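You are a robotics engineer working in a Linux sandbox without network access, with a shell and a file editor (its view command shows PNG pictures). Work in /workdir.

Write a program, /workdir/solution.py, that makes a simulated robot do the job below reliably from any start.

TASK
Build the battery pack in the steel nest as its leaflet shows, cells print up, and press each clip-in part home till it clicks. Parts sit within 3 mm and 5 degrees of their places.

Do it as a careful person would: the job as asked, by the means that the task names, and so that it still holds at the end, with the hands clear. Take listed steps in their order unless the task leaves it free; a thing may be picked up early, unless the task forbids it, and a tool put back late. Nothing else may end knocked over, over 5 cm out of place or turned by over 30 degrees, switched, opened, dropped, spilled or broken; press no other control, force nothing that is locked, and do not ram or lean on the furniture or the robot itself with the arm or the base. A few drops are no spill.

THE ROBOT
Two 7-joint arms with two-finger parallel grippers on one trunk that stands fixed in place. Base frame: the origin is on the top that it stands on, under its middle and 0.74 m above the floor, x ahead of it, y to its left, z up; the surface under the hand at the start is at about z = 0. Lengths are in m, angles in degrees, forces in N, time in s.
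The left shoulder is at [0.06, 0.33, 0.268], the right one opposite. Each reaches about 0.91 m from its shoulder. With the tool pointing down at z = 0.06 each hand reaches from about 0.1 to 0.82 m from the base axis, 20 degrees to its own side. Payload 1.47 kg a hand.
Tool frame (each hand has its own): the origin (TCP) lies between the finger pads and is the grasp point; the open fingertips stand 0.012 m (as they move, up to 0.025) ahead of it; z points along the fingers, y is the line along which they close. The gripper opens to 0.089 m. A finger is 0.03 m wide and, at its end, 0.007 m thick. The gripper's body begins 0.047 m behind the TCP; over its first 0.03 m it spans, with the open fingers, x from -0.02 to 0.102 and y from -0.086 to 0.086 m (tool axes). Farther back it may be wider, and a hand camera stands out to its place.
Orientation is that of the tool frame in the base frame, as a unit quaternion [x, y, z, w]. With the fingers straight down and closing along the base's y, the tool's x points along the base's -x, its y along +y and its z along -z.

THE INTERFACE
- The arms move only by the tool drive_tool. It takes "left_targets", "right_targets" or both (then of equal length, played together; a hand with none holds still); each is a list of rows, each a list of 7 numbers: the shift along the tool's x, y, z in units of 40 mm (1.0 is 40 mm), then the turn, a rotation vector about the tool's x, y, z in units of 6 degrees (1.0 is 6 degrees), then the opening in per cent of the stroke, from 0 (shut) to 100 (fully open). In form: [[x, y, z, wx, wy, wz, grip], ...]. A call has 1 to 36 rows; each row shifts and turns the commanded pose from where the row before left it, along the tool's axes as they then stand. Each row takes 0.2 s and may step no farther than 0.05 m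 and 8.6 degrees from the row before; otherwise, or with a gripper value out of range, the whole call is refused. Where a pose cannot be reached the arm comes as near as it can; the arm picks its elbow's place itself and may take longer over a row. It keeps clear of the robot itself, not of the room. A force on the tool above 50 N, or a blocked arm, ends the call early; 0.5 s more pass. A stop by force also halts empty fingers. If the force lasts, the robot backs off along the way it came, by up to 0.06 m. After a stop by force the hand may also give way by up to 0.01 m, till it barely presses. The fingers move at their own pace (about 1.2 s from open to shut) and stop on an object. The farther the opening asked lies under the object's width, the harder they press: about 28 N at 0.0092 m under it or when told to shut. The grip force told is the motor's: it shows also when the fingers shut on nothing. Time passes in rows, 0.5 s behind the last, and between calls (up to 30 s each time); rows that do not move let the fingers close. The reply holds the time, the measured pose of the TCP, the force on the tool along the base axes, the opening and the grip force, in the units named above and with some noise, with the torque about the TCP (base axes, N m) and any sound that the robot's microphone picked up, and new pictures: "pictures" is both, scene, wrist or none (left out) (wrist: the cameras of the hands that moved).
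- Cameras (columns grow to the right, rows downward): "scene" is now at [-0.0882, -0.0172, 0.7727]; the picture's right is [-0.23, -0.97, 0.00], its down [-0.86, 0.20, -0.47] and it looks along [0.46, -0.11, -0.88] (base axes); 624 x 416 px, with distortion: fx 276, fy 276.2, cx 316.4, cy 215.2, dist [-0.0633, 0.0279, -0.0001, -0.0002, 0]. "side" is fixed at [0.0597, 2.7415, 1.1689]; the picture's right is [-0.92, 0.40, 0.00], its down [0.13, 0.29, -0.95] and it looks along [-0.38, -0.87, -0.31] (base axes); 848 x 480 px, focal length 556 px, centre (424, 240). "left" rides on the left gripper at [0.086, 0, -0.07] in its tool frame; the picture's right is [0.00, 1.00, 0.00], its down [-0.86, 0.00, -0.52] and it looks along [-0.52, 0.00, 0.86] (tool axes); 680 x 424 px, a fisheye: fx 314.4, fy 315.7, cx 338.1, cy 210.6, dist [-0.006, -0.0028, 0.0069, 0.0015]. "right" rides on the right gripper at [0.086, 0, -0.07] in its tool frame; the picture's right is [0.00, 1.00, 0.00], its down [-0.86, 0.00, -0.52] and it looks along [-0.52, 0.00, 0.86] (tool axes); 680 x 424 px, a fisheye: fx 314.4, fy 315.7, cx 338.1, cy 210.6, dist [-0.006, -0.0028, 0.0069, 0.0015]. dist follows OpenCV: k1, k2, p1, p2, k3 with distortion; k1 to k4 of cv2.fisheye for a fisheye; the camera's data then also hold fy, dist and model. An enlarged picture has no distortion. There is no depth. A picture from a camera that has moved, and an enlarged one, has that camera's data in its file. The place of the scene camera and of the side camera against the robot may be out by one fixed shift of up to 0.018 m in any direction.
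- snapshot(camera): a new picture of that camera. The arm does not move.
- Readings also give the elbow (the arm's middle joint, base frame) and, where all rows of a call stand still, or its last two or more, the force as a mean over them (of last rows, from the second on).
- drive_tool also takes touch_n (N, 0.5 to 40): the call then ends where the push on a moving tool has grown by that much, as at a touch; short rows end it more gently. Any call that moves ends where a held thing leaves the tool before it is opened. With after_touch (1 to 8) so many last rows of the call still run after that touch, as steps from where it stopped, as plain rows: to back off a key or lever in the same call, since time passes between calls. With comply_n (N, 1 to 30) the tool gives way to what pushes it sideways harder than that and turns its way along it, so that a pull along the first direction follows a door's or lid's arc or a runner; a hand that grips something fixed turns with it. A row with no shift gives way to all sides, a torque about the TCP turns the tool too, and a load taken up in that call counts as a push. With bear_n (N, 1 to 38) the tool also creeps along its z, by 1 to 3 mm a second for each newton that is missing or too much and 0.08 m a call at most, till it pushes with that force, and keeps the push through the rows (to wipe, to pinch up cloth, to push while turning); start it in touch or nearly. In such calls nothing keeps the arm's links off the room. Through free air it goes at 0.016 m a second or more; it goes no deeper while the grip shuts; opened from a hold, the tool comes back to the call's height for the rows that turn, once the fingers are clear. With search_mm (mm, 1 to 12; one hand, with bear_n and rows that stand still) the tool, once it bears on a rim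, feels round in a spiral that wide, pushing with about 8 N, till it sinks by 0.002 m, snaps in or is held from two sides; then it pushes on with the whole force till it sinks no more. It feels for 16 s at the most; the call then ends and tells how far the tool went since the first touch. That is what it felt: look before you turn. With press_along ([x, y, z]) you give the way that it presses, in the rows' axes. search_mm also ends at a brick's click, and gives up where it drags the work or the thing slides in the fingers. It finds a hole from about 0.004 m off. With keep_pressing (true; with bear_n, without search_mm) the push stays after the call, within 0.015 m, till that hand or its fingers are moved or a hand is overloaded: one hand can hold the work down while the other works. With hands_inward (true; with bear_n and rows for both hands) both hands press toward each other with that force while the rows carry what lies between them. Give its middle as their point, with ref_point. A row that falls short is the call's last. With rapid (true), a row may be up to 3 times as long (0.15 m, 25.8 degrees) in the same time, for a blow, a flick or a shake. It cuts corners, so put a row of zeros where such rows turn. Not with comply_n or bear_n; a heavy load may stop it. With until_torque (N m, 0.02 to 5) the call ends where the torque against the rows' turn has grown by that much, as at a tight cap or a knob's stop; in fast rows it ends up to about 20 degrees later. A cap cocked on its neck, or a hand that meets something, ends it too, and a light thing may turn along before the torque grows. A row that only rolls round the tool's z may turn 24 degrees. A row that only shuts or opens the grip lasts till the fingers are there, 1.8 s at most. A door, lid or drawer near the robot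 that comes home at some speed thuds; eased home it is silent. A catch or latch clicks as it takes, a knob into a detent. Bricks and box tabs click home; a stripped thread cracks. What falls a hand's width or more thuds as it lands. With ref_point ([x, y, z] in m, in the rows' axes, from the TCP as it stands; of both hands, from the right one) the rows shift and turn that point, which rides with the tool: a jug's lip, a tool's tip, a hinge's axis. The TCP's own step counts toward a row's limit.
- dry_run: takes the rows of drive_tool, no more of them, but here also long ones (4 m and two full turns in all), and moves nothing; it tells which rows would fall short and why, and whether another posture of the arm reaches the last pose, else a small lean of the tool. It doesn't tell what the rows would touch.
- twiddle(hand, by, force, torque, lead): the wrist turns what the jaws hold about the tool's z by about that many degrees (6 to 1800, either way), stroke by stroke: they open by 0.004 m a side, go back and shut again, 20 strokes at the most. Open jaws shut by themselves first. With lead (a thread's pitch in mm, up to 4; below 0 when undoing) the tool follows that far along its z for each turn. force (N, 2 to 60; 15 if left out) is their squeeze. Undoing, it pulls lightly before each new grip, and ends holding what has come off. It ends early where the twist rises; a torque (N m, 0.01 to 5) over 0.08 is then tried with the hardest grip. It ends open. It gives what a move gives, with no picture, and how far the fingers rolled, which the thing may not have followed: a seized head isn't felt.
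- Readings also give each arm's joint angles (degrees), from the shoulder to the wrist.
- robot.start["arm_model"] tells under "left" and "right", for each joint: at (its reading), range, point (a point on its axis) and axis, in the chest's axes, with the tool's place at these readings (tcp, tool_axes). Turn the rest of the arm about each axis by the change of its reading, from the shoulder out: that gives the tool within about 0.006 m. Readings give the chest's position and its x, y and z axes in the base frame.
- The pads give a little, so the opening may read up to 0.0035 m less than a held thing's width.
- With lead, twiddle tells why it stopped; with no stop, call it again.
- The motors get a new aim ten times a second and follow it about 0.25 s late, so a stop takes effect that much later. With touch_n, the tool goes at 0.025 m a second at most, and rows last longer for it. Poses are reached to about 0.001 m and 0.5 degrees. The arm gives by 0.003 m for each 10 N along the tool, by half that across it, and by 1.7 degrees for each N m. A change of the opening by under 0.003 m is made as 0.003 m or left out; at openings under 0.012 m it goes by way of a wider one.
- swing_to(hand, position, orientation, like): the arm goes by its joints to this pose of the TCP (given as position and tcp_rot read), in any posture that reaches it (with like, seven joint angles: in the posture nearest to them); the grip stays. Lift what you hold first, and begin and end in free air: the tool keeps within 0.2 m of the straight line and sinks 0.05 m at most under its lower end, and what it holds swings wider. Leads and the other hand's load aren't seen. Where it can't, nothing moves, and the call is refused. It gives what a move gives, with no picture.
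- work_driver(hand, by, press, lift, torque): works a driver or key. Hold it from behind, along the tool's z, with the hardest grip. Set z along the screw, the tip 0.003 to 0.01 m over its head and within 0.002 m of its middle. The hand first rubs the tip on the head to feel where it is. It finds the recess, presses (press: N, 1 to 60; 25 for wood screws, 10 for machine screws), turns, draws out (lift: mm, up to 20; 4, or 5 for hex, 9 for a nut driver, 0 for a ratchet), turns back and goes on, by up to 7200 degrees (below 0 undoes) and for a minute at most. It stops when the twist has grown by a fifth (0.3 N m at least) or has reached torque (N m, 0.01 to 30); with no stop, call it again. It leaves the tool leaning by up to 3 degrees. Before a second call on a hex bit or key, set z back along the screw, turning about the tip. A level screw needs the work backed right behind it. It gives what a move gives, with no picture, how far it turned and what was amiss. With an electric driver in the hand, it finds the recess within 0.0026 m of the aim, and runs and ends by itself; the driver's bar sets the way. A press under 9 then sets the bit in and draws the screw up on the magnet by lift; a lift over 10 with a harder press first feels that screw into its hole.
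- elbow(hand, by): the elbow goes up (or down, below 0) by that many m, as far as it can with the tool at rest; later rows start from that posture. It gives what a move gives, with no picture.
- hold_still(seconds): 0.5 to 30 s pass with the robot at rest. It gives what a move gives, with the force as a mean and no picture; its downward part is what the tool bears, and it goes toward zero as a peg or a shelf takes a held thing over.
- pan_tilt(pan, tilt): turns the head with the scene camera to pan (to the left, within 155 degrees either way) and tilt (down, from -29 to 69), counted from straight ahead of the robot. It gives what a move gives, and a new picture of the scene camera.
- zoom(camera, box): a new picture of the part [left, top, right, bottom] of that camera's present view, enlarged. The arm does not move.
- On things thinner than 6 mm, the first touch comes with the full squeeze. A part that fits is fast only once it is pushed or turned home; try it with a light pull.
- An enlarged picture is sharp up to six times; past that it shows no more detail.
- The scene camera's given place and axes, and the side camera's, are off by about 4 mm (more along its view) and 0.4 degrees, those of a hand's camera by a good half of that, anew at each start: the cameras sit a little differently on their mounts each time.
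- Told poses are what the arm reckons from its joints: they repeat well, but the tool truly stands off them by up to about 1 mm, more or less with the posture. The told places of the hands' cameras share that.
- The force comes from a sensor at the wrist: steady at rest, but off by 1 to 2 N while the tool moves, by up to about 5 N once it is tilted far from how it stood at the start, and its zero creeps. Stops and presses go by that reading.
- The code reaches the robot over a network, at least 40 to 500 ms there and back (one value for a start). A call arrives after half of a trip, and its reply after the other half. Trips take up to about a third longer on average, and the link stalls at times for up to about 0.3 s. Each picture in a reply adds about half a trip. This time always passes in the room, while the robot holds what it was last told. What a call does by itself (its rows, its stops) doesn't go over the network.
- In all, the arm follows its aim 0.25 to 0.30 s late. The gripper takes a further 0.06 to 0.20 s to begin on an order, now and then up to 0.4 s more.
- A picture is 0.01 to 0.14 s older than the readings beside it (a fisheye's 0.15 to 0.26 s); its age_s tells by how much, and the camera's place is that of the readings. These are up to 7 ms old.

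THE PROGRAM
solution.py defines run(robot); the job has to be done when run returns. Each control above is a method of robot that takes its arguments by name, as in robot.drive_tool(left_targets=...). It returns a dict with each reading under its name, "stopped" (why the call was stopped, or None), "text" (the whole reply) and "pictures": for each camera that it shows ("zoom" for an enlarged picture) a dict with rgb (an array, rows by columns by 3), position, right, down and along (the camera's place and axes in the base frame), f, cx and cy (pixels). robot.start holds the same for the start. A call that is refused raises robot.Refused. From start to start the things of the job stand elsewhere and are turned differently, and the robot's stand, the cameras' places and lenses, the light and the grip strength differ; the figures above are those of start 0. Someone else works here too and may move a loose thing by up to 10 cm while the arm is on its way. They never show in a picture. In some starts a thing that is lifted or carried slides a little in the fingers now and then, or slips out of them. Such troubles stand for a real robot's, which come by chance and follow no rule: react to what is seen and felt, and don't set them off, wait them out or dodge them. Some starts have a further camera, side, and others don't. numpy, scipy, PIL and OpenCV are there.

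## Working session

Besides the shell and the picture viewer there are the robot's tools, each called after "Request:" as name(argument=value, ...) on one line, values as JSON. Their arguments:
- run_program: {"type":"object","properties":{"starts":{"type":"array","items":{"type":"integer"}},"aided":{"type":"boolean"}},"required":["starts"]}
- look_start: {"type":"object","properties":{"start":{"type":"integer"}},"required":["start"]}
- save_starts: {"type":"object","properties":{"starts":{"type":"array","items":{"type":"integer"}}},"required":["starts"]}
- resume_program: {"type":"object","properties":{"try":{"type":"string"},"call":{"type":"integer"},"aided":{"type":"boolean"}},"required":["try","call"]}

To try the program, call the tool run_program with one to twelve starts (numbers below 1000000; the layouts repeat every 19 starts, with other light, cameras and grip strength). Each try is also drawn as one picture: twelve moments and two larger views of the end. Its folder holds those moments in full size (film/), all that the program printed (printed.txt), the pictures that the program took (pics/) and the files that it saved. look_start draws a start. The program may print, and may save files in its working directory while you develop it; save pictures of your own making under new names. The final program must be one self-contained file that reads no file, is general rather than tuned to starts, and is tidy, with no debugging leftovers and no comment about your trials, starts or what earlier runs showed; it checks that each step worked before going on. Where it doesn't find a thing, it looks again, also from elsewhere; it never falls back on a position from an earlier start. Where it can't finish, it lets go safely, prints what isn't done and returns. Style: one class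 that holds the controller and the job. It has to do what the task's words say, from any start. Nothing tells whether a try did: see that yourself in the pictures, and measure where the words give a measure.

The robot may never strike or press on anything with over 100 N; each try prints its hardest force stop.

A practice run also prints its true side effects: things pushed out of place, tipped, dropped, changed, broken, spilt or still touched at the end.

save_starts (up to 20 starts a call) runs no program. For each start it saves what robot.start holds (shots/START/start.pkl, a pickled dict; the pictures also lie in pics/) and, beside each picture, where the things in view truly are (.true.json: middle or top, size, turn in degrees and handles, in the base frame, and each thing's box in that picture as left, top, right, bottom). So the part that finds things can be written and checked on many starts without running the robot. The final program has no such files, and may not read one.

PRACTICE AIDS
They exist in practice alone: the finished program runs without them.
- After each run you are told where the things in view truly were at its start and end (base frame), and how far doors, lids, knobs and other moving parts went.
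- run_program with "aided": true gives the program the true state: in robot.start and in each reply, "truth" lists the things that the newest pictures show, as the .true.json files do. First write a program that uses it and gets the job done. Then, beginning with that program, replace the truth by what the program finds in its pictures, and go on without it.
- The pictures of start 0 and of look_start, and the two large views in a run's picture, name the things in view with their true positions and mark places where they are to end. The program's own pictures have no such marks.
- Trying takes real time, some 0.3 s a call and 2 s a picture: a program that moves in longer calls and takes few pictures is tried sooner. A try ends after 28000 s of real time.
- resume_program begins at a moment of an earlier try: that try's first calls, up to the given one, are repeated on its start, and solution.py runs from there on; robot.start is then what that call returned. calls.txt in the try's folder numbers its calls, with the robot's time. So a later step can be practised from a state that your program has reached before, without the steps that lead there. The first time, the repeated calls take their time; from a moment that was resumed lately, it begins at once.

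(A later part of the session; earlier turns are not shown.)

```bash
cd /workdir/dev; cat src/80_handle.py
```

```text
    # ------------------------------------------------------------------------- handling parts

    def feel(self, hand, goal, force=3.0, step=1.5):
        """Moves gently toward the goal till something is in the way. Gives how far short of the goal that is."""
        way = unit((goal - self.aim[hand])[:3, 3])
        self.drive(hand, [goal], step, touch_n=force)
        return max(0, (goal - self.tool(hand))[:3, 3] @ way - RECOIL) if self.reading["stopped"] else 0

    def bear_down(self, hand, goal, limit):
        """Pushes down toward the goal, harder and harder up to the limit or a click, and eases off again.

        The arm gives under the load, sideways too, so it is steered to keep the push on its line.
        """
        start, unloaded, clicks = self.aim[hand], self.force(hand), self.clicks
        for _ in range(18):
            force, tool = self.force(hand) - unloaded, self.tool(hand)
            if tool[2, 3] < goal[2, 3] or force[2] > (limit - 1 if self.clicks == clicks else 12):
                break
            line = goal if self.load else blend(start, goal, np.clip(force[2] / 10, 0, 1))
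            step = 0.9 * (line - tool)[:3, 3] + (0 if self.load else GIVE * force)
            step[2] = -GIVE[2] * min(7, limit - force[2])
            aim = shifted(self.aim[hand], step)
            self.call("drive_tool", **{hand + "_targets": self.rows(hand, [aim] * 3, 1, 8)})
            self.aim[hand] = self.tool(hand) if self.reading["stopped"] else aim
            if self.reading["stopped"]:
                break
        self.drive(hand, [pose(self.tool(hand)[:3, 3], goal[:3, :3])], 4)

    def close_up(self, hand, shape, where):
        return self.photo(hand, carry(where, shape.middle[None])[0], shape.size / 2 + 12)

    def holding(self):
        """Whether something keeps the working hand's fingers from closing as far as they were told to."""
        hand = self.working
        return self.reading[hand + "_grasp_force"] > 2 and self.gap(hand) > self.opening[hand] + 0.5

    def pick(self, part, plan):
        """Takes the part as planned and lifts it. False if it isn't in the hand then."""
        hand, shape, grasp = plan.hand, part.shape, plan.grasp
        up = way_out(grasp)
        lift = up * max(30, np.ptp(carry(part.pose, shape.corners)[:, 2]) + 14)
        if not self.take_over(hand):
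            return False
        self.set_opening(hand, plan.width + 2 * SIDE_ROOM)
        if not self.travel(hand, shifted(grasp, lift), plan.joints, [grasp]):
            return False
        upright = np.abs(part.pose[2, :3])
        match = self.fit(shape, part.pose, [self.close_up(hand, shape, part.pose)], self.scenery(without=part), 4,
                         np.r_[3 - 2 * upright, 0.3 + 3 * upright], FIXED)
        if match.edges < 0.55 or apart(shape, match.pose, part.pose) > 6:
            return False
        grasp = match.pose @ inv(part.pose) @ grasp
        tips = carry(plan.grasp, wire_points(fingertips(self.opening[hand]), 4))
        room = np.min(tips[:, 2] - self.relief(0, without=part)(tips)) / up[2]
        self.drive(hand, [shifted(grasp, lift * 0.6)])
        clear = self.feel(hand, shifted(grasp, 4 * up)) < 1
        beyond = room + 2 if room < 3 else 0
        short = self.feel(hand, shifted(grasp, -beyond * up), 2.5, 0.6) if clear else np.inf
        if short > beyond + 2.5:
            self.drive(hand, [shifted(grasp, lift)])
            return False
        if self.reading["stopped"]:
            grasp = shifted(grasp, (short - beyond + (room if beyond else LEAST_ROOM)) * up)
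        self.drive(hand, [grasp])
        self.set_opening(hand, max(0, plan.width - SQUEEZE[part.kind]))
        firm = 3 if part.kind in SOFT else 9
        while plan.rough and self.opening[hand] > 0 and self.reading[hand + "_grasp_force"] < firm:
            self.set_opening(hand, max(0, self.opening[hand] - 4))
        if not self.holding() or self.gap(hand) > plan.width + 3:
            self.set_opening(hand, plan.width + 2 * SIDE_ROOM)
            self.drive(hand, [shifted(grasp, lift)], 10)
            return False
        self.load = Record(hand=hand, part=part, pose=inv(plan.grip), width=plan.width, plan=plan)
        self.drive(hand, [shifted(grasp, lift)], 8)
        return True

    def measure_load(self):
        """Finds how the part lies in the hand, also if it has slid or turned there. False if that doesn't show."""
        load, shape = self.load, self.load.part.shape
        if load.plan.rough:
            return self.holding()
        view = self.close_up(load.hand, shape, self.tool(load.hand) @ load.pose)
        closing = np.abs(load.pose[1, :3])
        if load.part.kind in SOFT:
            squashed = np.diag([*(1 - np.round(closing) * (1 - self.gap(load.hand) / load.width)), 1])
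            shape = shape_of(placed(shape.solids, pose(shape.middle) @ squashed @ pose(-shape.middle)))

        def merit(match):
            slid = apart(shape, match.pose, view.tool @ load.pose) / shape.size
            return match.evidence + 0.3 * match.colour - 0.003 * match.strain - 0.4 * slid

        def best_of(slides, play):
            pivot = pose((0, 0, finger_reach(load.width) - 5))
            slack = np.r_[play - (play - 0.4) * closing, 0.7 + 4 * play * closing]
            starts = [view.tool @ pivot @ pose((x, 0, z), pitch * Y) @ inv(pivot) @ load.pose for x, z, pitch in slides]
            return max((self.fit(shape, start, [view], [], 3, slack, FIXED) for start in starts), key=merit)
        match = best_of([(0, 0, 0)], 1.0)
        if match.edges < 0.85 or match.strain > 3:
            match = best_of([(0, 0, 0), (-2.5, 0, 0), (2.5, 0, 0), (0, 0, -7), (0, 0, 7)], 1.5)
        if match.edges < 0.72:
            match = best_of(lattice((-6, 0, 6), (-6, 0, 6), (-30, -15, 0, 15, 30)), 3.0)
        if match.edges > 0.55:
            load.pose = inv(view.tool) @ match.pose
        return match.edges > 0.55 and self.holding()

    def load_solids(self):
        return placed(self.load.part.shape.solids, self.load.pose) if self.load else []

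    def over(self, hand, target):
        """The tool's pose straight above the target at which the fingers and their load clear all round there."""
        points = carry(target, wire_points(fingertips(self.opening[hand]) + self.load_solids(), 8))
        return shifted(target, max(10, 10 + np.max(self.relief(45)(points) - points[:, 2])) * Z)

    def sight(self, target, joints, goal):
        """Takes the load toward the target, to where the camera sees the goal's landmark well. Gives its pose."""
        hand, shape = self.load.hand, goal.landmark
        above, lens = self.over(hand, target), self.robot.start["pictures"][hand]
        screens = finger_solids(self.gap(hand)) + HAND_BODY[:1] + self.load_solids()

        def worth(tool):
            view = Record(rgb=lens["rgb"], f=lens["f"], centre=np.array([lens["cx"], lens["cy"]]),
                          camera=tool @ self.mount[hand], tool=tool, screens=screens)
            facing = outline_seen(shape.edges, carry(inv(goal.origin), view.camera[None, :3, 3])[0])[1]
            shown = self.in_sight(shape, goal.origin, view, self.screens(view, []), shape.edges.points)
            return np.sqrt(np.mean(shown & facing)) - norm((tool - above)[:3, 3]) / 400
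        sideways = unit(target[:3, 1] * [1, 1, 0])
        tools = [shifted(above, by * sideways + abs(by) / 3 * Z) for by in (0, -55, 55)]
        for tool in sorted(tools, key=worth, reverse=True):
            if self.holding() and self.travel(hand, tool, joints, [above, target]):
                view = self.close_up(hand, shape, goal.origin)
                view.screens = screens
                match = self.fit(shape, goal.origin, [view], [], 5, (4, 4, 1.5, 0.15, 0.15, 1.5), FIXED)
                if match.edges > 0.6:
                    return match.pose
        return None

    def land(self, aimed):
        """Lowers the load onto the aimed pose, or as near as it gets sideways. Gives how far above that it rests."""
        hand = self.load.hand
        self.feel(hand, shifted(aimed, (self.aim[hand] - aimed)[2, 3] * Z), 2.5, 0.2)
        if self.reading["stopped"]:
            aimed = shifted(aimed, (self.aim[hand] - aimed)[:3, 3] * [1, 1, 0])
        return self.feel(hand, shifted(aimed, -1.5 * Z), 4, 1.2) - 1.5

    def insert(self, target, slack, force):
        """Lowers the load to the target, feeling round for the way in if it lands high. False if it finds none."""
        hand, clicks, heights = self.load.hand, self.clicks, []
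        self.drive(hand, [self.over(hand, target)], 15)
        aims = [shifted(target, self.nest[:3, :3] @ offset) for offset in PROBES]
        for aimed in aims:
            heights.append(self.land(aimed))
            if self.clicks > clicks or not self.holding() or heights[-1] < slack / 2 and not force:
                return self.clicks > clicks or self.holding()
            if force and heights[-1] < slack + 1:
                self.bear_down(hand, shifted(aimed, 1.5 * Z), force)
                return True
            self.drive(hand, [shifted(aimed, (heights[-1] + 3.5) * Z)])
        if min(heights) < slack and self.land(aims[np.argmin(heights)]) < slack and self.holding():
            return True
        self.drive(hand, [self.over(hand, target)], 8)
        return False

    def ways_to(self, goals):
        """The goals' poses that the load can be brought to as it lies in the hand now, the best first."""
        hand, part, ways = self.load.hand, self.load.part, []
        for goal in goals:
            tools, widths = goal.poses @ inv(self.load.pose), np.full(len(goal.poses), self.load.width)
            joints, cost = self.awkwardness(part, hand, tools, widths)
            raised = shifted(tools, (goal.short + (1.5 if goal.landmark else 3)) * Z)
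            cost += self.tightness(part, raised, widths, margin=0)
            cost += goal.costs + np.abs(joints - self.joints(hand)).max(1) / 250
            ways += [Record(goal=goal, pose=goal.poses[k], tool=tools[k], joints=joints[k], cost=cost[k])
                     for k in np.flatnonzero(np.isfinite(cost))]
        return sorted(ways, key=lambda way: way.cost)

    def bring(self, goals):
        """Takes the load to the best of the goals and lets go of it. False if it is still in the hand, or lost."""
        hand, part, unreached = self.load.hand, self.load.part, 0
        for _ in range(3):
            ways = self.ways_to(goals)[unreached:] if self.holding() else []
            if not ways:
                break
            way, slack, force, shift = ways[0], 2 * (8 + ways[0].goal.short), None, np.eye(4)
            if way.goal.landmark:
                origin = self.sight(way.tool, way.joints, way.goal)
                if origin is None:
                    unreached += 1
                    continue
                slack, force, shift = SLACK[part.kind], SETTING_FORCE.get(part.kind), origin @ inv(way.goal.origin)
            elif not self.travel(hand, self.over(hand, way.tool), way.joints, [way.tool]):
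                unreached += 1
                continue
            before = self.load.pose
            if not self.measure_load():
                break
            slid = apart(part.shape, before, self.load.pose)
            fits = slid < 2 or slid < 5 and any(np.allclose(other.pose, way.pose) for other in self.ways_to([way.goal]))
            if fits and self.insert(shift @ way.pose @ inv(self.load.pose), slack, force):
                self.let_go()
                return True
        return False

    def let_go(self):
        """Opens the fingers and draws them up and away."""
        hand, part, width = self.load.hand, self.load.part, self.load.width
        part.pose = self.tool(hand) @ self.load.pose
        self.load = None
        self.set_opening(hand, width + 2 * SIDE_ROOM)
        here = self.aim[hand]
        self.drive(hand, [shifted(here, (self.over(hand, here) - here)[2, 3] * way_out(here))], 8)

    def put_away(self):
        """Frees the hand: sets the load down on the kit board or where it came from, or notes that it is lost."""
        hand, part, plan = self.load.hand, self.load.part, self.load.plan
        goals = [Record(**{**vars(goal), "costs": goal.costs + 3 * turns})
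                 for turns in range(3) for goal in self.stages(part, hand, turns)]
        if self.bring(goals):
            return
        if self.holding():
            self.travel(hand, shifted(self.over(hand, plan.grasp), 15 * Z), plan.joints)
        if self.holding():
            self.feel(hand, shifted(self.aim[hand], -self.aim[hand][2, 3] * Z))
            self.let_go()
        else:
            part.pose = self.tool(hand) @ self.load.pose
            part.last_seen = self.middle_of(part) * [1, 1, 0] + 13 * Z
            part.pose, self.load = None, None
            self.drive(hand, [self.over(hand, self.aim[hand])], 8)

    def move(self, part, plan):
        """Carries the plan out. False if that went wrong; the hand is empty afterwards in any case."""
        if self.pick(part, plan) and self.measure_load() and self.bring([plan.goal]):
            return True
        part.failed.append(plan.grasp)
        if self.load:
            self.put_away()
        return False

    def press(self, part):
        """Sets the shut fingertips on top of the part and presses it home, drawing it upright if it leans."""
        shape = part.shape
        upright = 0.85 * shape.high[2] * (Z - part.pose[:3, 2]) * [1, 1, 0]
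        summit = shape.corners[shape.corners[:, 2] > shape.high[2] - 0.5]
        spot = self.pack() @ part.seat @ pose((*(summit.min(0) + summit.max(0))[:2] / 2, shape.high[2]))
        tools = np.array([spot @ pose(turn=yaw * Z) @ POINTING_DOWN @ pose((x, 0, -finger_reach(0)))
                          for yaw in range(0, 360, 90) for x in (-9, -6, 0, 6, 9)])
        points = carry(tools, wire_points(fingertips(0), 3))
        tight = sum(weight * ((points[..., 2] - self.relief(margin, without=part)(points)).min(1) < 1)
                    for margin, weight in ((1.5, 100), (3.5, 3)))
        for hand in self.hands():
            joints, cost = self.awkwardness(part, hand, tools, np.zeros(len(tools)))
            cost += tight + norm((tools - spot)[:, :2, 3], axis=1) / 4 + np.abs(joints - self.joints(hand)).max(1) / 250
            for k in np.argsort(cost)[:min(3, np.sum(cost < 100))]:
                if not self.take_over(hand):
                    break
                self.set_opening(hand, 0)
                if self.travel(hand, self.over(hand, tools[k]), joints[k], [shifted(tools[k], -15 * Z)]):
                    above = self.aim[hand]
                    if self.feel(hand, shifted(tools[k], -2 * Z)) < SLACK[part.kind] + 6:
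                        self.bear_down(hand, shifted(self.aim[hand], upright - 15 * Z), HARDEST_PUSH)
                    self.drive(hand, [above], 8)
                    return
```

```bash
cd /workdir/dev; cat src/30_class.py src/40_arm.py
```

```text
class PackBuilder:
    """Drives the robot, keeps track of what lies where, and does the job."""

    def __init__(self, robot):
        self.robot = robot
        self.reading = robot.start
        self.chest = pose(1000 * np.array(robot.start["chest position"]), np.transpose(robot.start["chest axes"]))
        self.aim = {hand: self.tool(hand) for hand in HANDS}
        self.agreed = dict.fromkeys(HANDS, 1)
        self.opening = dict.fromkeys(HANDS, FULL_OPENING)
        self.mount = {hand: inv(self.aim[hand]) @ camera_pose(robot.start["pictures"][hand]) for hand in HANDS}
        self.calibrated = set()
        self.whites = {hand: [] for hand in HANDS}
        self.working = None
        self.load = None
        self.board = None
        self.nest = None
        self.clicks = 0
        self.popped = False
        self.bumps = []
        self.parts = [new_part(*step) for step in STEPS]

    # ------------------------------------------------------------------------------- the arms

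    def call(self, control, **arguments):
        """Calls one of the robot's controls, keeps its readings and counts the clicks, less what popped off."""
        self.reading = getattr(self.robot, control)(**arguments)
        heard = self.reading["text"].partition("heard:")[2].partition("\n")[0]
        self.clicks += heard.count("snap") + heard.count("click") - heard.count("pop")
        self.popped |= "pop" in heard

    def tool(self, hand):
        """The pose of the tool as the arm last told it."""
        return pose(1000 * np.array(self.reading[hand + "_position"]),
                    Rotation.from_quat(self.reading[hand + "_tcp_rot"]).as_matrix())

    def joints(self, hand):
        return np.array(self.reading[hand + "_joint angles"])

    def gap(self, hand):
        return 1000 * self.reading[hand + "_opening"]

    def force(self, hand):
        return np.array(self.reading[hand + "_wrist_force"])

    def column(self, hand):
        """Where the arm's column stands on the table."""
        return carry(self.chest, 1000 * np.array(self.robot.start["arm_model"][hand]["point"][:1]))[0] * [1, 1, 0]

    def forward(self, hand, joints):
        """For each row of joint angles: the tool's pose and the places and axes of the joints."""
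        model = self.robot.start["arm_model"][hand]
        frames = np.tile(self.chest, (len(joints), 1, 1))
        places, axes = [], []
        turns = (joints - model["at"]).T
        for point, axis, turn in zip(1000 * np.array(model["point"]), unit(np.array(model["axis"])), turns):
            places.append(carry(frames, point[None])[:, 0])
            axes.append(frames[:, :3, :3] @ axis)
            step = np.tile(np.eye(4), (len(joints), 1, 1))
            step[:, :3, :3] = Rotation.from_rotvec(np.outer(turn, axis), degrees=True).as_matrix()
            step[:, :3, 3] = point - step[:, :3, :3] @ point
            frames = frames @ step
        tool = pose(1000 * np.array(model["tcp"]), Rotation.from_matrix(np.transpose(model["tool_axes"])).as_matrix())
        return frames @ tool, np.stack(places, 1), np.stack(axes, 1)

    def solve(self, hand, goals, joints):
        """Joint angles that reach the goals, found from the given ones, and how awkward each posture is."""
        low, high = np.transpose(self.robot.start["arm_model"][hand]["range"])
        joints = joints.copy()
        for sweep in range(32):
            tools, places, axes = self.forward(hand, joints)
            twist = Rotation.from_matrix(goals[:, :3, :3] @ np.swapaxes(tools[:, :3, :3], 1, 2)).as_rotvec()
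            error = np.hstack([(goals - tools)[:, :3, 3] / 300, twist])
            slopes = np.dstack([np.cross(axes, tools[:, None, :3, 3] - places) / 300, axes])
            free = np.clip(np.minimum(joints - low, high - joints) / 25, 0.05, 1) ** 2
            free[:, 6] = 1
            wish = -np.radians(joints) * [0, 0, 0.15, 0, 0.05, 0, 0] * free * (sweep < 24)
            weighted = slopes * free[:, :, None]
            rest = error - np.einsum("nj,njk->nk", wish, slopes)
            pull = np.linalg.solve(np.swapaxes(slopes, 1, 2) @ weighted + 1e-3 * np.eye(6), rest[..., None])
            step = wish + (weighted @ pull)[..., 0]
            joints += np.degrees(step / np.maximum(1, np.abs(step).max(1, keepdims=True) / 0.5))
            joints[:, 6] = (joints[:, 6] + 180) % 360 - 180
            joints[:, :6] = np.clip(joints[:, :6], low[:6] + 1, high[:6] - 1)
        room = np.minimum(joints - low, high - joints)
        forearm = np.linspace(places[:, 3, :2], places[:, 4, :2], 8)
        cost = (np.sum(np.maximum(0, 1 - room / 18) ** 2, axis=1) * 2 + np.sum((joints[:, [2, 4]] / 130) ** 2, axis=1)
                + np.maximum(0, 1 - joints[:, 3] / 55) * 4 + np.maximum(0, 1 - (places[:, 4, 2] - 60) / 60) * 4)
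        clear = np.all([norm(forearm - (x, y), axis=2).min(0) > radius + 70 for x, y, radius, _ in HEAD_POSTS], axis=0)
        return joints, np.where((norm(error, axis=1) < 0.004) & (room[:, [3, 6]].min(1) > 3) & clear, cost, np.inf)

    def postures(self, hand, goals):
        """The most natural posture for each goal and its awkwardness, infinite where there is none."""
        model = self.robot.start["arm_model"][hand]
        side = np.sign(model["axis"][0][2])
        outward = goals[:, :3, 3] - 200 * goals[:, :3, 2] - self.column(hand)
        bearing = side * np.degrees(np.arctan2(outward[:, 1], outward[:, 0]))
        best, cost = np.zeros((len(goals), 7)), np.full(len(goals), np.inf)
        for seed in POSTURE_SEEDS:
            todo = np.flatnonzero(cost > 1.0)
            if len(todo):
                joints, trial = self.solve(hand, goals[todo], seed + np.outer(bearing[todo], np.eye(7)[0]))
                better = trial < cost[todo]
                best[todo[better]], cost[todo[better]] = joints[better], trial[better]
        return best, cost

    def rows(self, hand, waypoints, step, turn):
        """The rows that take the commanded pose through the waypoints."""
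        rows, last = [], self.aim[hand]
        for goal in waypoints:
            shift, twist = goal[:3, 3] - last[:3, 3], turn_between(last, goal)
            count = int(max(1, np.ceil(norm(shift) / step), np.ceil(norm(twist) / turn)))
            for k in range(count):
                along = blend(last, goal, k / count)[:3, :3].T @ shift
                rows.append([*map(float, along / count / 40), *map(float, twist / count / 6),
                             float(np.clip(100 * self.opening[hand] / FULL_OPENING, 0, 100))])
            last = goal
        return rows

    def rehearse(self, hand, waypoints):
        """What the robot says to these waypoints, without moving."""
        try:
            return self.robot.dry_run(**{hand + "_targets": self.rows(hand, waypoints, 1000, 170)})["text"]
        except self.robot.Refused:
            return "would fall short"

    def drive(self, hand, waypoints, step=40.0, turn=8.0, **options):
        """Moves the tool through the waypoints. False if a touch or anything else ended the move early.

        Rows count from the commanded pose, which the arm doesn't tell, so it is tracked here and
        averaged against the readings.
        """
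        rows = self.rows(hand, waypoints, step, turn)
        for first in range(0, len(rows), 36):
            self.call("drive_tool", **{hand + "_targets": rows[first:first + 36]}, **options)
            if self.reading["stopped"]:
                break
        told, goal = self.tool(hand), waypoints[-1]
        astray = norm((told - goal)[:3, 3]) > 2 or norm(turn_between(told, goal)) > 1
        far = norm((goal - self.aim[hand])[:3, 3]) > 100
        self.agreed[hand] = 1 if self.reading["stopped"] or astray or far else min(self.agreed[hand] + 1, 4)
        self.aim[hand] = blend(goal, told, 1 / self.agreed[hand])
        return not self.reading["stopped"] and norm((told - goal)[:3, 3]) < 5 and norm(turn_between(told, goal)) < 3

    def set_opening(self, hand, opening):
        if opening != self.opening[hand]:
            self.opening[hand] = opening
            self.call("drive_tool", **{hand + "_targets": self.rows(hand, [self.aim[hand]], 40, 8)})

    def leeway(self, hand, points):
        """How far each set of points stays from the robot's own columns, its other arm and its head's pole."""
        arms = [np.add(OWN_POSTS if other == hand else OTHER_ARM_POSTS, [*self.column(other), 0]) for other in HANDS]
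        gaps = [np.hypot(norm(points[..., :2] - (x, y), axis=-1), np.maximum(0, points[..., 2] - top)) - radius
                for x, y, radius, top in np.vstack([HEAD_POSTS, *arms])]
        return np.min(gaps, axis=(0, -1))

    def route(self, hand, goal, joints):
        """Waypoints that take the hand and its load to the goal: round the robot itself and over all on the table."""
        start, column = self.aim[hand], self.column(hand)
        swing = joints - self.joints(hand)
        count = int(np.clip(max(norm((goal - start)[:3, 3]) / 36, np.abs(swing).max() / 7.5), 2, 26))
        path, places, _ = self.forward(hand, np.linspace(self.joints(hand), joints, count + 1))
        wrists = places[:, 5] - path[:, :3, 3]
        path[0], path[-1] = start, goal
        line = np.linspace(start[:3, 3], goal[:3, 3], count + 1) - column
        radii = norm(line[:, :2], axis=1)
        bearings = np.linspace(*np.arctan2(line[[0, -1], 1], line[[0, -1], 0]), count + 1)
        outward = np.c_[np.cos(bearings), np.sin(bearings), 0 * bearings]
        path[:, :2, 3] = (column + outward * np.maximum(radii, min(280, radii[0], radii[-1]))[:, None])[:, :2]
        path[:, 2, 3] = line[:, 2]
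        points = np.vstack([hand_points(self.opening[hand])] + [body.corners for body in self.load_solids()])
        away = unit(X + outward * (outward[:, 1:2] * column[1] > 0))
        for _ in range(20):
            folded = norm((path[:, :3, 3] + wrists - column)[:, :2], axis=1) < 175
            cramped = folded | (self.leeway(hand, carry(path, points)) < 35)
            path[cramped, :3, 3] += 12 * away[cramped]
        path = np.array([start, *path, goal])
        legs = np.array([[blend(a, b, share) for share in np.linspace(0, 1, 5)] for a, b in zip(path, path[1:])])
        points = carry(legs, points)
        floor = np.maximum(self.relief(20, outskirts=True)(points) + 15, 55)
        needed = np.max(legs[..., 2, 3] + np.max(floor - points[..., 2], axis=-1), axis=1)
        heights = np.max([path[:, 2, 3], np.r_[needed, 0], np.r_[0, needed]], axis=0)
        path[:, 2, 3] = np.minimum(np.maximum.accumulate(heights), np.maximum.accumulate(heights[::-1])[::-1])
        path = [*path, goal]
        return [way for way, last in zip(path, [start, *path]) if way is goal or not np.allclose(way, last, atol=0.01)]

    def lift_elbow(self, hand):
        """Raises the elbow if it has sunk, so that it stays clear of what lies beside the arm."""
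        if 1000 * self.reading[hand + "_elbow"][2] < LOW_ELBOW:
            self.call("elbow", hand=hand, by=0.25)
            self.aim[hand], self.agreed[hand] = self.tool(hand), 1

    def follow(self, hand, goal, joints, then=()):
        """Takes the direct route to the goal, if the arm can do that and go on through the further poses."""
        self.lift_elbow(hand)
        path, pace = self.route(hand, goal, joints), (25, 6) if self.load else (40, 8)
        if "fall short" in self.rehearse(hand, [*path, *then]):
            return False
        arrived = self.drive(hand, path, *pace)
        if self.reading["stopped"] and (not self.load or self.holding()):
            self.bumps.append(self.tool(hand)[:3, 3])
        if arrived:
            self.lift_elbow(hand)
        return arrived

    def open_space(self, hand, tool, joints):
        """A pose out in the open, with its posture, that is easily reached from this pose and posture."""
        spot = [np.clip(tool[0, 3], 340, 400), tool[1, 3], 240]
        downward = turn_onto(-Z, tool[:3, 2])
        tools = np.array([pose(spot, share * downward) @ pose(turn=tool[:3, :3]) for share in (0, 0.5, 1)])
        postures, cost = self.solve(hand, tools, np.tile(joints, (len(tools), 1)))
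        best = np.argmin(cost + np.abs(postures - joints).max(1) / 100)
        return tools[best], postures[best]

    def swing(self, hand, goal, joints):
        """Lifts the hand well off the table and lets the arm find its own way into the posture. False if it can't."""
        self.drive(hand, [shifted(self.aim[hand], max(0, 200 - self.aim[hand][2, 3]) * Z)], 25)
        if self.tool(hand)[2, 3] < 150:
            return False
        try:
            self.call("swing_to", hand=hand, position=(goal[:3, 3] / 1000).tolist(), like=joints.tolist(),
                      orientation=Rotation.from_matrix(goal[:3, :3]).as_quat().tolist())
        except self.robot.Refused:
            return False
        self.aim[hand], self.agreed[hand] = self.tool(hand), 1
        return not self.reading["stopped"]

    def travel(self, hand, goal, joints, then=()):
        """Brings the tool to the goal, so that it can go on through the further poses. False if it can't.

        If the arm can't take the direct route, it goes by way of the open space before the robot,
        and swings round there if need be. It doesn't try again once it has bumped into something.
        """
        bumps = len(self.bumps)
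        if self.follow(hand, goal, joints, then):
            return True
        if len(self.bumps) > bumps or "no clear posture" in self.rehearse(hand, [goal, *then]):
            return False
        in_the_open = self.follow(hand, *self.open_space(hand, self.aim[hand], self.joints(hand)))
        if in_the_open and self.follow(hand, goal, joints, then):
            return True
        if len(self.bumps) > bumps:
            return False
        return self.swing(hand, *self.open_space(hand, goal, joints)) and self.follow(hand, goal, joints, then)

    def park(self, hand):
        """Moves the hand out to its own side, clear of the work. False if it can't get there."""
        column = self.column(hand)
        spot = column + [105, 385 * np.sign(column[1]), 330]
        goals = np.array([pose(spot, yaw * Z) @ POINTING_DOWN for yaw in range(0, 360, 30)])
        joints, cost = self.postures(hand, goals)
        order = np.argsort(cost + np.abs(joints - self.joints(hand)).max(1) / 100)
        return any(self.travel(hand, goals[k], joints[k]) for k in order[:3])

    def hands(self):
        """Both hands, the working one first."""
        return sorted(HANDS, key=lambda hand: hand != self.working)

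    def take_over(self, hand):
        """Makes this the working hand: the other one leaves the table first. False if that one can't."""
        if hand != self.working and self.park(next(other for other in HANDS if other != hand)):
            self.working = hand
            self.calibrate(hand)
        return hand == self.working

    # ------------------------------------------------------------------- what is on the table

    def scenery(self, without=None):
        """The solids of everything whose place is known, in the base frame."""
        if self.board is None:
            return []
        solids = placed(BOARD_SOLIDS, self.board) + placed(DRAWINGS["nest"], self.nest)
        for part in self.parts:
            if part.pose is not None and part is not without and not (self.load and part is self.load.part):
                solids += placed(part.shape.solids, part.pose)
        return solids

    def relief(self, margin, without=None, outskirts=False, columns=False):
        """A function that gives the height of what stands under points, with everything widened by the margin."""
        solids = self.scenery(without)
        if outskirts:
            solids += placed(OUTSKIRTS, self.board) if self.board is not None else UNEXPLORED
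        if columns:
            solids += HEAD_POLE + [body for hand in HANDS for body in placed(ARM_COLUMN, pose(self.column(hand)))]
        corners = np.concatenate([np.array([[300.0, 0, 0]])] + [body.corners for body in solids])[:, :2]
        corner = np.maximum(corners.min(0) - margin - 9, [-300, -1100])
        far = np.minimum(corners.max(0) + margin + 9, 900)
        cell, table = max(0.4, margin / 5), 0 if self.board is None else self.board[2, 3] - KIT_BOARD_THICKNESS
        heights = np.full(np.int32((far - corner) / cell)[::-1], table, np.float32)
        for body in sorted(solids, key=lambda s: s.corners[:, 2].max()):
            outline = cv2.convexHull(np.int32(16 * (body.corners[:, :2] - corner) / cell))
            top = float(body.corners[:, 2].max())
            cv2.fillConvexPoly(heights, outline, top, shift=4)
            if margin > 0:
                cv2.polylines(heights, [outline], True, top, max(1, round(2 * margin / cell)), shift=4)

        def under(points):
            at = np.clip(((points[..., :2] - corner) / cell + 0.5).astype(int), 0, np.array(heights.shape[::-1]) - 1)
            return heights[at[..., 1], at[..., 0]]
        return under
```

```bash
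cd /workdir/dev; grep -n -A6 "^SLACK\|^SETTING_FORCE\|^PROBES\|^RECOIL\|^GIVE\|^HARDEST" src/*.py | cut -c1-170 | head -60; cat mk.py; cat lg.sh
```

```text
src/15_grips.py:8:RECOIL = 1.0  # how far the hand backs off after a touch
src/15_grips.py:9:PROBES = 1.2 * np.array([0 * X, X, -X, Y, -Y])  # a place and the next ones to try round it
src/15_grips.py-10-EXTRA_MOVE = 2.5  # what the planner counts for setting a part down on the way
src/15_grips.py:11:HARDEST_PUSH = 47.0
src/15_grips.py:12:GIVE = np.array([0.15, 0.15, 0.3])  # how far the arm gives for each newton
src/15_grips.py-13-
src/15_grips.py-14-# How far above its seat a part may stand in its socket before it is pressed.
src/15_grips.py:15:SLACK = {"chassis": 2.0, "cell": 2.0, "spacer pad": 2.0, "protection board": 2.8, "tab bridge": 2.2,
src/15_grips.py-16-         "terminal block": 2.4, "fuse": 6.3, "cover": 5.0, "terminal cap": 5.0}
src/15_grips.py-17-
src/15_grips.py-18-# The fuse doesn't stand by itself on its socket, so it is gripped hard and pushed some way in.
src/15_grips.py:19:SETTING_FORCE = {"fuse": 20}
src/15_grips.py-20-
src/15_grips.py-21-# How far under a part's width the fingers are told to close.
src/15_grips.py-22-SQUEEZE = {kind: {"spacer pad": 7, "fuse": 10}.get(kind, 5) for kind in SLACK}
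src/15_grips.py-23-
src/15_grips.py-24-
src/15_grips.py-25-@functools.cache
"""mk.py [plain] [state.pkl] : builds solution.py"""
import sys,glob
src=''.join(open(f).read() for f in sorted(glob.glob('/workdir/dev/src/*.py')))
if 'plain' not in sys.argv:
    st=[a for a in sys.argv[1:] if a.endswith('.pkl')]
    src+=f"\n_VERBOSE={'v' in sys.argv}\n_DROP={'drop' in sys.argv}\n_SHOVE={'shove' in sys.argv}\n_KEEP={'keep' in sys.argv}\n_ONE={'one' in sys.argv}\n_RESUME={__import__('os').path.abspath(st[0]) if st else ''!r}\n"+open('/workdir/dev/harness.py').read()
    if st:
        import pickle;print('resume at call',pickle.load(open(st[0],'rb'))[1])
compile(src,'solution.py','exec');open('/workdir/solution.py','w').write(src)
#!/bin/bash
# lg.sh rundir from-pattern [maxchars]
sed -n "/$2/,\$p" /workdir/runs/$1*/log.txt | grep -v "<locate\|fit inspect.*\] *d\[ *-\?0\. \+-\?0\. \+-\?0\.\]\|fit <genexpr> o[0-9]* e0.[89]\|<install\|^ *locate(\|^ *bring(" | sed -e 's/^ *//' -e "s/drive {'touch_n': \([0-9.]*\)}/t\1/" -e "s/drive {'bear_n': \([0-9.]*\)}/b\1/" -e 's/  */ /g' -e 's/\[ /[/g' -e 's/ \]/]/g' | grep -v "^feel(right) -> 0$" | cut -c1-200 | head -c ${3:-6000}
```

```bash
cd /workdir/dev; cat harness.py; ls ../runs | tail -30
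```

```text
# ======================= development harness =======================
import time as _time, pickle as _pickle, traceback as _tb, sys as _sys
np.set_printoptions(suppress=True, linewidth=220, precision=1)
_LOG = open("log.txt", "w")
_S = Record(depth=0, calls=0, truth={}, t0=_time.time(), fits=[], n=0, b=None, gap=0)
def _log(*a):
    print("  " * _S.depth, *a, sep="", file=_LOG, flush=True)
class _Robot:
    def __init__(self, robot):
        self._r, self.start, self.Refused = robot, robot.start, robot.Refused
    def __getattr__(self, name):
        def call(**kw):
            _S.calls += 1
            try: r = getattr(self._r, name)(**kw)
            except self.Refused as e:
                _log(f"#{_S.calls} {name} REFUSED {e}"); _S.calls -= 1; raise
            for t in (r.get("truth") or {}).get("things", []) if isinstance(r.get("truth"), dict) else (r.get("truth") or []):
                _S.truth.setdefault(t["name"], []).append((_S.calls, t))
            if name in ("drive_tool", "swing_to"):
                h = _S.b.working or "right"
                opts = {k: v for k, v in kw.items() if "targets" not in k and name == "drive_tool"}
                extra = [l for l in r["text"].split("\n") if any(w in l.lower() for w in ("sound", "click", "thud", "crack", "heard"))]
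                up = [_sys._getframe(k).f_code.co_name for k in (2, 3)]
                if opts and (r["stopped"] or opts.get("touch_n") != 3) or r["stopped"] or up == ["set_opening", "pick"] and r[h+'_opening'] * 1000 < _S.gap - 1 or up[0] == "bear_down" or extra:
                    _log(f"#{_S.calls} {name[:5]} {opts} p{1000*np.array(r[h+'_position'])} F{np.array(r[h+'_wrist_force'])} gap{1000*r[h+'_opening']:.1f} g{r[h+'_grasp_force']:.0f} {'TOUCH' if 'changed by as much' in (r['stopped'] or '') else (r['stopped'] or '')[:170]} {extra or ''}")
                if r[h + "_elbow"][2] < 0.3: _log(f"#{_S.calls} ELBOW {1000*np.array(r[h+'_elbow'])} j{np.array(r[h+'_joint angles'])}")
                _S.gap = 1000 * r[h + '_opening']
            if name == "elbow":
                h = kw["hand"]; _log(f"#{_S.calls} LIFT {1000*_S.b.reading[h+'_elbow'][2]:.0f}->{1000*r[h+'_elbow'][2]:.0f} j{np.array(r[h+'_joint angles'])} gap{1000*r[h+'_opening']:.1f} g{r[h+'_grasp_force']:.0f} {r['stopped']}")
            if name == "dry_run" and "fall short" in r["text"]:
                _log(f"#{_S.calls} dry: {r['text'].partition('(')[2][:70]!r}")
            return r
        return call
def _pose(T):
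    b = _S.b
    if T is None: return "None"
    R = inv(b.nest) @ T if b.nest is not None else T
    return f"{R[:3,3]}r{Rotation.from_matrix(R[:3,:3]).as_rotvec(degrees=True)}"
def _short(x):
    if isinstance(x, Record):
        if hasattr(x, "kind"): return x.kind
        if hasattr(x, "edges") and hasattr(x, "pose"): return f"e{x.edges:.2f} c{x.colour:.2f} ev{x.evidence:.2f} st{x.strain:.0f} {_pose(x.pose)}" + (f" mk{x.marked:.1f}" if hasattr(x, "marked") else "")
        if hasattr(x, "grasp"): return f"{x.hand} {'rough' if x.rough else 'stand' if not x.goal.landmark else 'holder' if x.goal.landmark is FUSE_HOLDER else 'SEAT'} cost{x.costs[0]:.1f} w{x.width:.1f} lean{angle_between(x.grasp[:3,2],-Z):.0f}/{angle_between((x.goal.poses[0]@x.grip)[:3,2],-Z):.0f} tip{carry(x.grip,np.array([[0,0,finger_reach(x.width)]]))[0]}"
        return "."
    if isinstance(x, np.ndarray) and x.shape == (4, 4): return f"{x[:3,3]}r{Rotation.from_matrix(x[:3,:3]).as_rotvec(degrees=True)}"
    if isinstance(x, (float, np.floating)): return f"{x:.2f}"
    if isinstance(x, (list, tuple)): return "[" + ",".join(_short(y) for y in x[:10]) + "]"
    if isinstance(x, np.ndarray): return "."
    return str(x)
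def _wrap(name, enter=True, args=1):
    f = getattr(PackBuilder, name)
    def g(self, *a, **k):
        head = f"{name}({','.join(_short(x) for x in a[:args])})"
        if enter and name not in ("sight", "measure_load", "insert"): _log(f"{head} @{_S.calls} t{_time.time()-_S.t0:.0f}")
        _S.depth += enter
        try: r = f(self, *a, **k)
        finally: _S.depth -= enter
        if name in ("locate", "examine", "spot"): tail = " " + _pose(a[0].pose)
        elif name == "follow_nest": tail = " " + _short(inv(self.board) @ self.nest)
        elif name == "measure_load": tail = " " + _short(self.load.pose)
        elif name == "inspect": tail = " " + (_short(inv(self.pack() @ a[0].seat) @ a[0].pose) + " off" + f"{norm(self.off_seat(a[0])[:, :2], axis=1).max():.1f},{self.off_seat(a[0])[:, 2].max():.1f}" if a[0].pose is not None else "LOST")
        else: tail = ""
        if name in ("sight", "measure_load", "pick", "bring", "insert") and r is not None and r is not False and name != "measure_load": return r
        if (name != "travel" or not r) and not (name == "feel" and not r) and name not in ("press", "put_away"): _log(f"{'<' + name if enter else head} -> {_short(r)}{tail}")
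        return r
    setattr(PackBuilder, name, g)
for _n in ("find_kit", "survey", "locate", "pick", "bring", "insert", "press", "inspect", "install", "sight", "measure_load", "put_away", "follow_nest", "reseat_pack", "leaves_pack_in_view"): _wrap(_n)
for _n in ("spot", "best_plan", "feel", "travel", "park"): _wrap(_n, False)
_fit, _identify, _install = PackBuilder.fit, PackBuilder.identify, PackBuilder.install
def _overlay(b, shape, match, others, tag):
    ims = []
    for v in match.views[:3]:
        tr = b.trace(shape, match.pose, v, b.screens(v, others), shape.size / 300)
        im = np.ascontiguousarray((255 * (v.rgb / 255.) ** 0.8).astype(np.uint8))
        sc = 400 / im.shape[0]; im = cv2.resize(im, None, fx=sc, fy=sc, interpolation=cv2.INTER_AREA)
        if tr:
            for q, s in zip((tr.at + .5) * sc - .5, np.max(tr.strengths * np.exp(-0.5 * (tr.offsets / 1.3) ** 2), 1)):
                cv2.circle(im, (int(q[0] * 16), int(q[1] * 16)), 12, (0, 255, 255) if s > 0.25 else (255, 0, 255), -1, cv2.LINE_AA, 4)
        ims.append(im[:400])
    _S.n += 1
    if ims: cv2.imwrite(f"o{_S.n:03d}_{tag}.jpg", np.hstack(ims)[..., ::-1])
    return f"o{_S.n:03d}"
def _fit2(self, shape, start, views, others, *a, **k):
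    m = _fit(self, shape, start, views, others, *a, **k)
    caller = _sys._getframe(1).f_code.co_name
    if caller == "<listcomp>": caller = _sys._getframe(2).f_code.co_name
    up = _sys._getframe(2).f_code.co_name
    if caller == "<genexpr>" and self.load is None:
        _S.fits.append(m)
        if len(_S.fits) == 4:
            best = max(_S.fits, key=lambda m: m.evidence); _S.fits = []
            _log(f"fit inspect {_overlay(self, shape, best, others, 'inspect')} {_short(best)}")
    elif caller == "inspect":
        if m.edges < 0.7: _log(f"fit nest {_overlay(self, shape, m, others, 'nest')} {_short(m)}")
    elif caller not in ("tried", "<genexpr>") or caller == "<genexpr>" and np.allclose(start, views[0].tool @ self.load.pose) and a[1].max() < 5:
        _log(f"fit {caller} {_overlay(self, shape, m, others, caller.strip('<>'))} {_short(m)} d{(m.pose-start)[:3,3]}")
    return m
def _identify2(self, part, views, *a):
    m = _identify(self, part, views, *a)
    if len(views) > 1: _log(f"identify {_overlay(self, part.shape, m, self.scenery(without=part), 'id')} {_short(m)}")
    return m
def _install2(self, part):
    state = {k: v for k, v in vars(self).items() if k not in ("robot", "reading")}
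    if len(self.parts) == 10 and part.shape is SHAPES[part.kind]:
        _pickle.dump((state, _S.calls), open(f"state{[p is part for p in self.parts].index(True)}.pkl", "wb"))
    return _install(self, part)
_drive = PackBuilder.drive
def _drive2(self, hand, ways, *a, **k):
    before = self.aim[hand]
    if _DROP and self.load and len(self.parts) == 10 and _sys._getframe(1).f_code.co_name == "follow" and self.load.plan.goal.final and self.holding():
        index = [p is self.load.part for p in self.parts].index(True)
        if index in _S.drops:
            share = _S.drops.pop(index)
            rows = self.rows(hand, ways, *a)
            n = max(0, int(share * len(rows)) - 2)
            for first in range(0, max(0, n - 30), 30): self.call("drive_tool", **{hand + "_targets": rows[first:min(first + 30, n - 30)]})
            wide = min(100, 100 * (self.load.width + 10) / FULL_OPENING)
            self.call("drive_tool", **{hand + "_targets": rows[max(0, n - 30):n] + [[*r[:6], wide] for r in (rows + [[0] * 7] * 3)[n:n + 3]]})
            self.call("drive_tool", **{hand + "_targets": [[0] * 6 + [rows[0][6]]]})
            self.aim[hand], self.agreed[hand] = self.tool(hand), 1
            self.reading = {**self.reading, "stopped": "dropped by the test"}
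            _log(f"=== DROP {self.load.part.kind} at {_short(inv(self.nest) @ self.tool(hand) @ self.load.pose)} holding {self.holding()}")
            return False
    r = _drive(self, hand, ways, *a, **k)
    if _VERBOSE and self.load:
        _log(f"DRV#{_S.calls} from{before[:3,3]} to{ways[-1][:3,3]} err{(self.tool(hand)-ways[-1])[:3,3]} rot{turn_between(ways[-1],self.tool(hand))} n{self.agreed[hand]} F{self.force(hand)}")
    return r
PackBuilder.drive = _drive2
_photo = PackBuilder.photo
def _photo2(self, *a):
    v = _photo(self, *a)
    if _KEEP: _pickle.dump((_S.calls, v), open(f"v{_S.calls:04d}.pkl", "wb"))
    return v
_measure = PackBuilder.measure_load
def _measure2(self):
    before, n = self.load.pose, _S.calls
    r = _measure(self)
    if _KEEP and _S.calls > n:
        l = self.load
        _pickle.dump(Record(c=_S.calls, kind=l.part.kind, prior=before, P=l.pose, width=l.width, gap=self.gap(l.hand), hand=l.hand, ok=r), open(f"m{_S.calls:04d}.pkl", "wb"))
    return r
PackBuilder.measure_load = _measure2
PackBuilder.fit, PackBuilder.identify, PackBuilder.install, PackBuilder.photo = _fit2, _identify2, _install2, _photo2
_move = PackBuilder.move
def _displace(b, part, how):
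    _log(f"=== DISPLACE {how} with {part.kind if part else None}")
    parts, pack = b.parts, new_part(*STEPS[0])
    pack.shape = shape_of(b.built() + (placed(part.shape.solids, inv(b.pack()) @ part.pose) if part else []))
    b.parts = [pack] + [p for p in parts if not p.home and p is not part]
    pack.pose = b.pack()
    plan = b.best_plan(pack, grips_on(pack))
    if plan is not None and b.pick(pack, plan):
        if not b.measure_load():
            b.put_away()
        elif how == "far":
            b.bring([b.stands(pack, plan.hand, pack.pose)])
        else:
            target = b.pack() @ pose((how[0], how[1], 0), how[2] * Z) @ inv(b.load.pose)
            b.drive(plan.hand, [b.over(plan.hand, target)], 10); b.feel(plan.hand, target); b.let_go()
    b.parts = parts
    _log("=== DISPLACED")
def _move2(self, part, plan):
    r = _move(self, part, plan)
    k = [p is part for p in self.parts].index(True)
    if r and plan.goal.final and len(self.parts) == 10 and k in _S.shoves:
        _displace(self, part, _S.shoves.pop(k))
    return r
PackBuilder.move = _move2
def run(robot):
    _S.shoves = {}
    rng = np.random.default_rng(int(robot.start["pictures"]["scene"]["rgb"].sum()))
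    _S.drops = {k: rng.uniform(0.5, 1.05) for k in range(10) if rng.random() < 0.7} if _DROP and not _RESUME else {}
    if _SHOVE:
        rng = np.random.default_rng(int(robot.start["pictures"]["scene"]["rgb"].sum()))
        hows = [(4, 0, 0), (-4.5, 0, 0), (0, 4, 0), (1, -5, 0), (0, 0, 5), (12, 6, -8), "far"]
        _S.shoves = {int(k): hows[rng.integers(len(hows))] for k in (rng.integers(1, 7), rng.integers(7, 10))}
        print(_S.shoves)
    wrapped = _Robot(robot)
    if _RESUME: wrapped.start = _pickle.load(open(_RESUME.rsplit("/", 1)[0] + "/start.pkl", "rb"))
    _pickle.dump(dict(wrapped.start), open("start.pkl", "wb"))
    b = _S.b = PackBuilder(wrapped)
    try:
        if _RESUME:
            state, _S.calls = _pickle.load(open(_RESUME, "rb"))
            vars(b).update(state); b.reading = robot.start
            if b.board is None: b.board = b.nest
            for p, q in zip(b.parts, PackBuilder(wrapped).parts): vars(p).update({k: v for k, v in vars(q).items() if k not in vars(p) or k in ("seat", "shape")})
            for p in b.parts:
                if p.home: p.pose = b.pack() @ p.seat
            first = _S.calls
            for part in b.parts:
                if not part.home and not b.install(part): print("Not done", part.kind); break
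                if _S.calls > first: b.refasten()
                if _ONE and part.home and _S.calls > first: break
            b.park(b.working)
        else:
            b.build(); b.stand_clear()
            left = [p.kind for p in b.parts if not p.home]
            if left: print("Not done", left)
    except Exception:
        _log(_tb.format_exc()); print(_tb.format_exc()[-700:])
    _pickle.dump(_S.truth, open("truth.pkl", "wb"))
    print(f"calls {_S.calls} real {_time.time()-_S.t0:.0f}s home {sum(p.home for p in b.parts)} clicks {b.clicks}")
043_start112
043_start113
043_start114
043_start115
044_start76
044_start77
044_start78
044_start79
044_start80
044_start81
044_start82
044_start83
045_start136
045_start137
045_start138
045_start139
045_start140
045_start141
045_start142
045_start143
045_start144
045_start145
045_start146
045_start147
046_start106
046_start118
046_start137
046_start140
046_start144
046_start147
```

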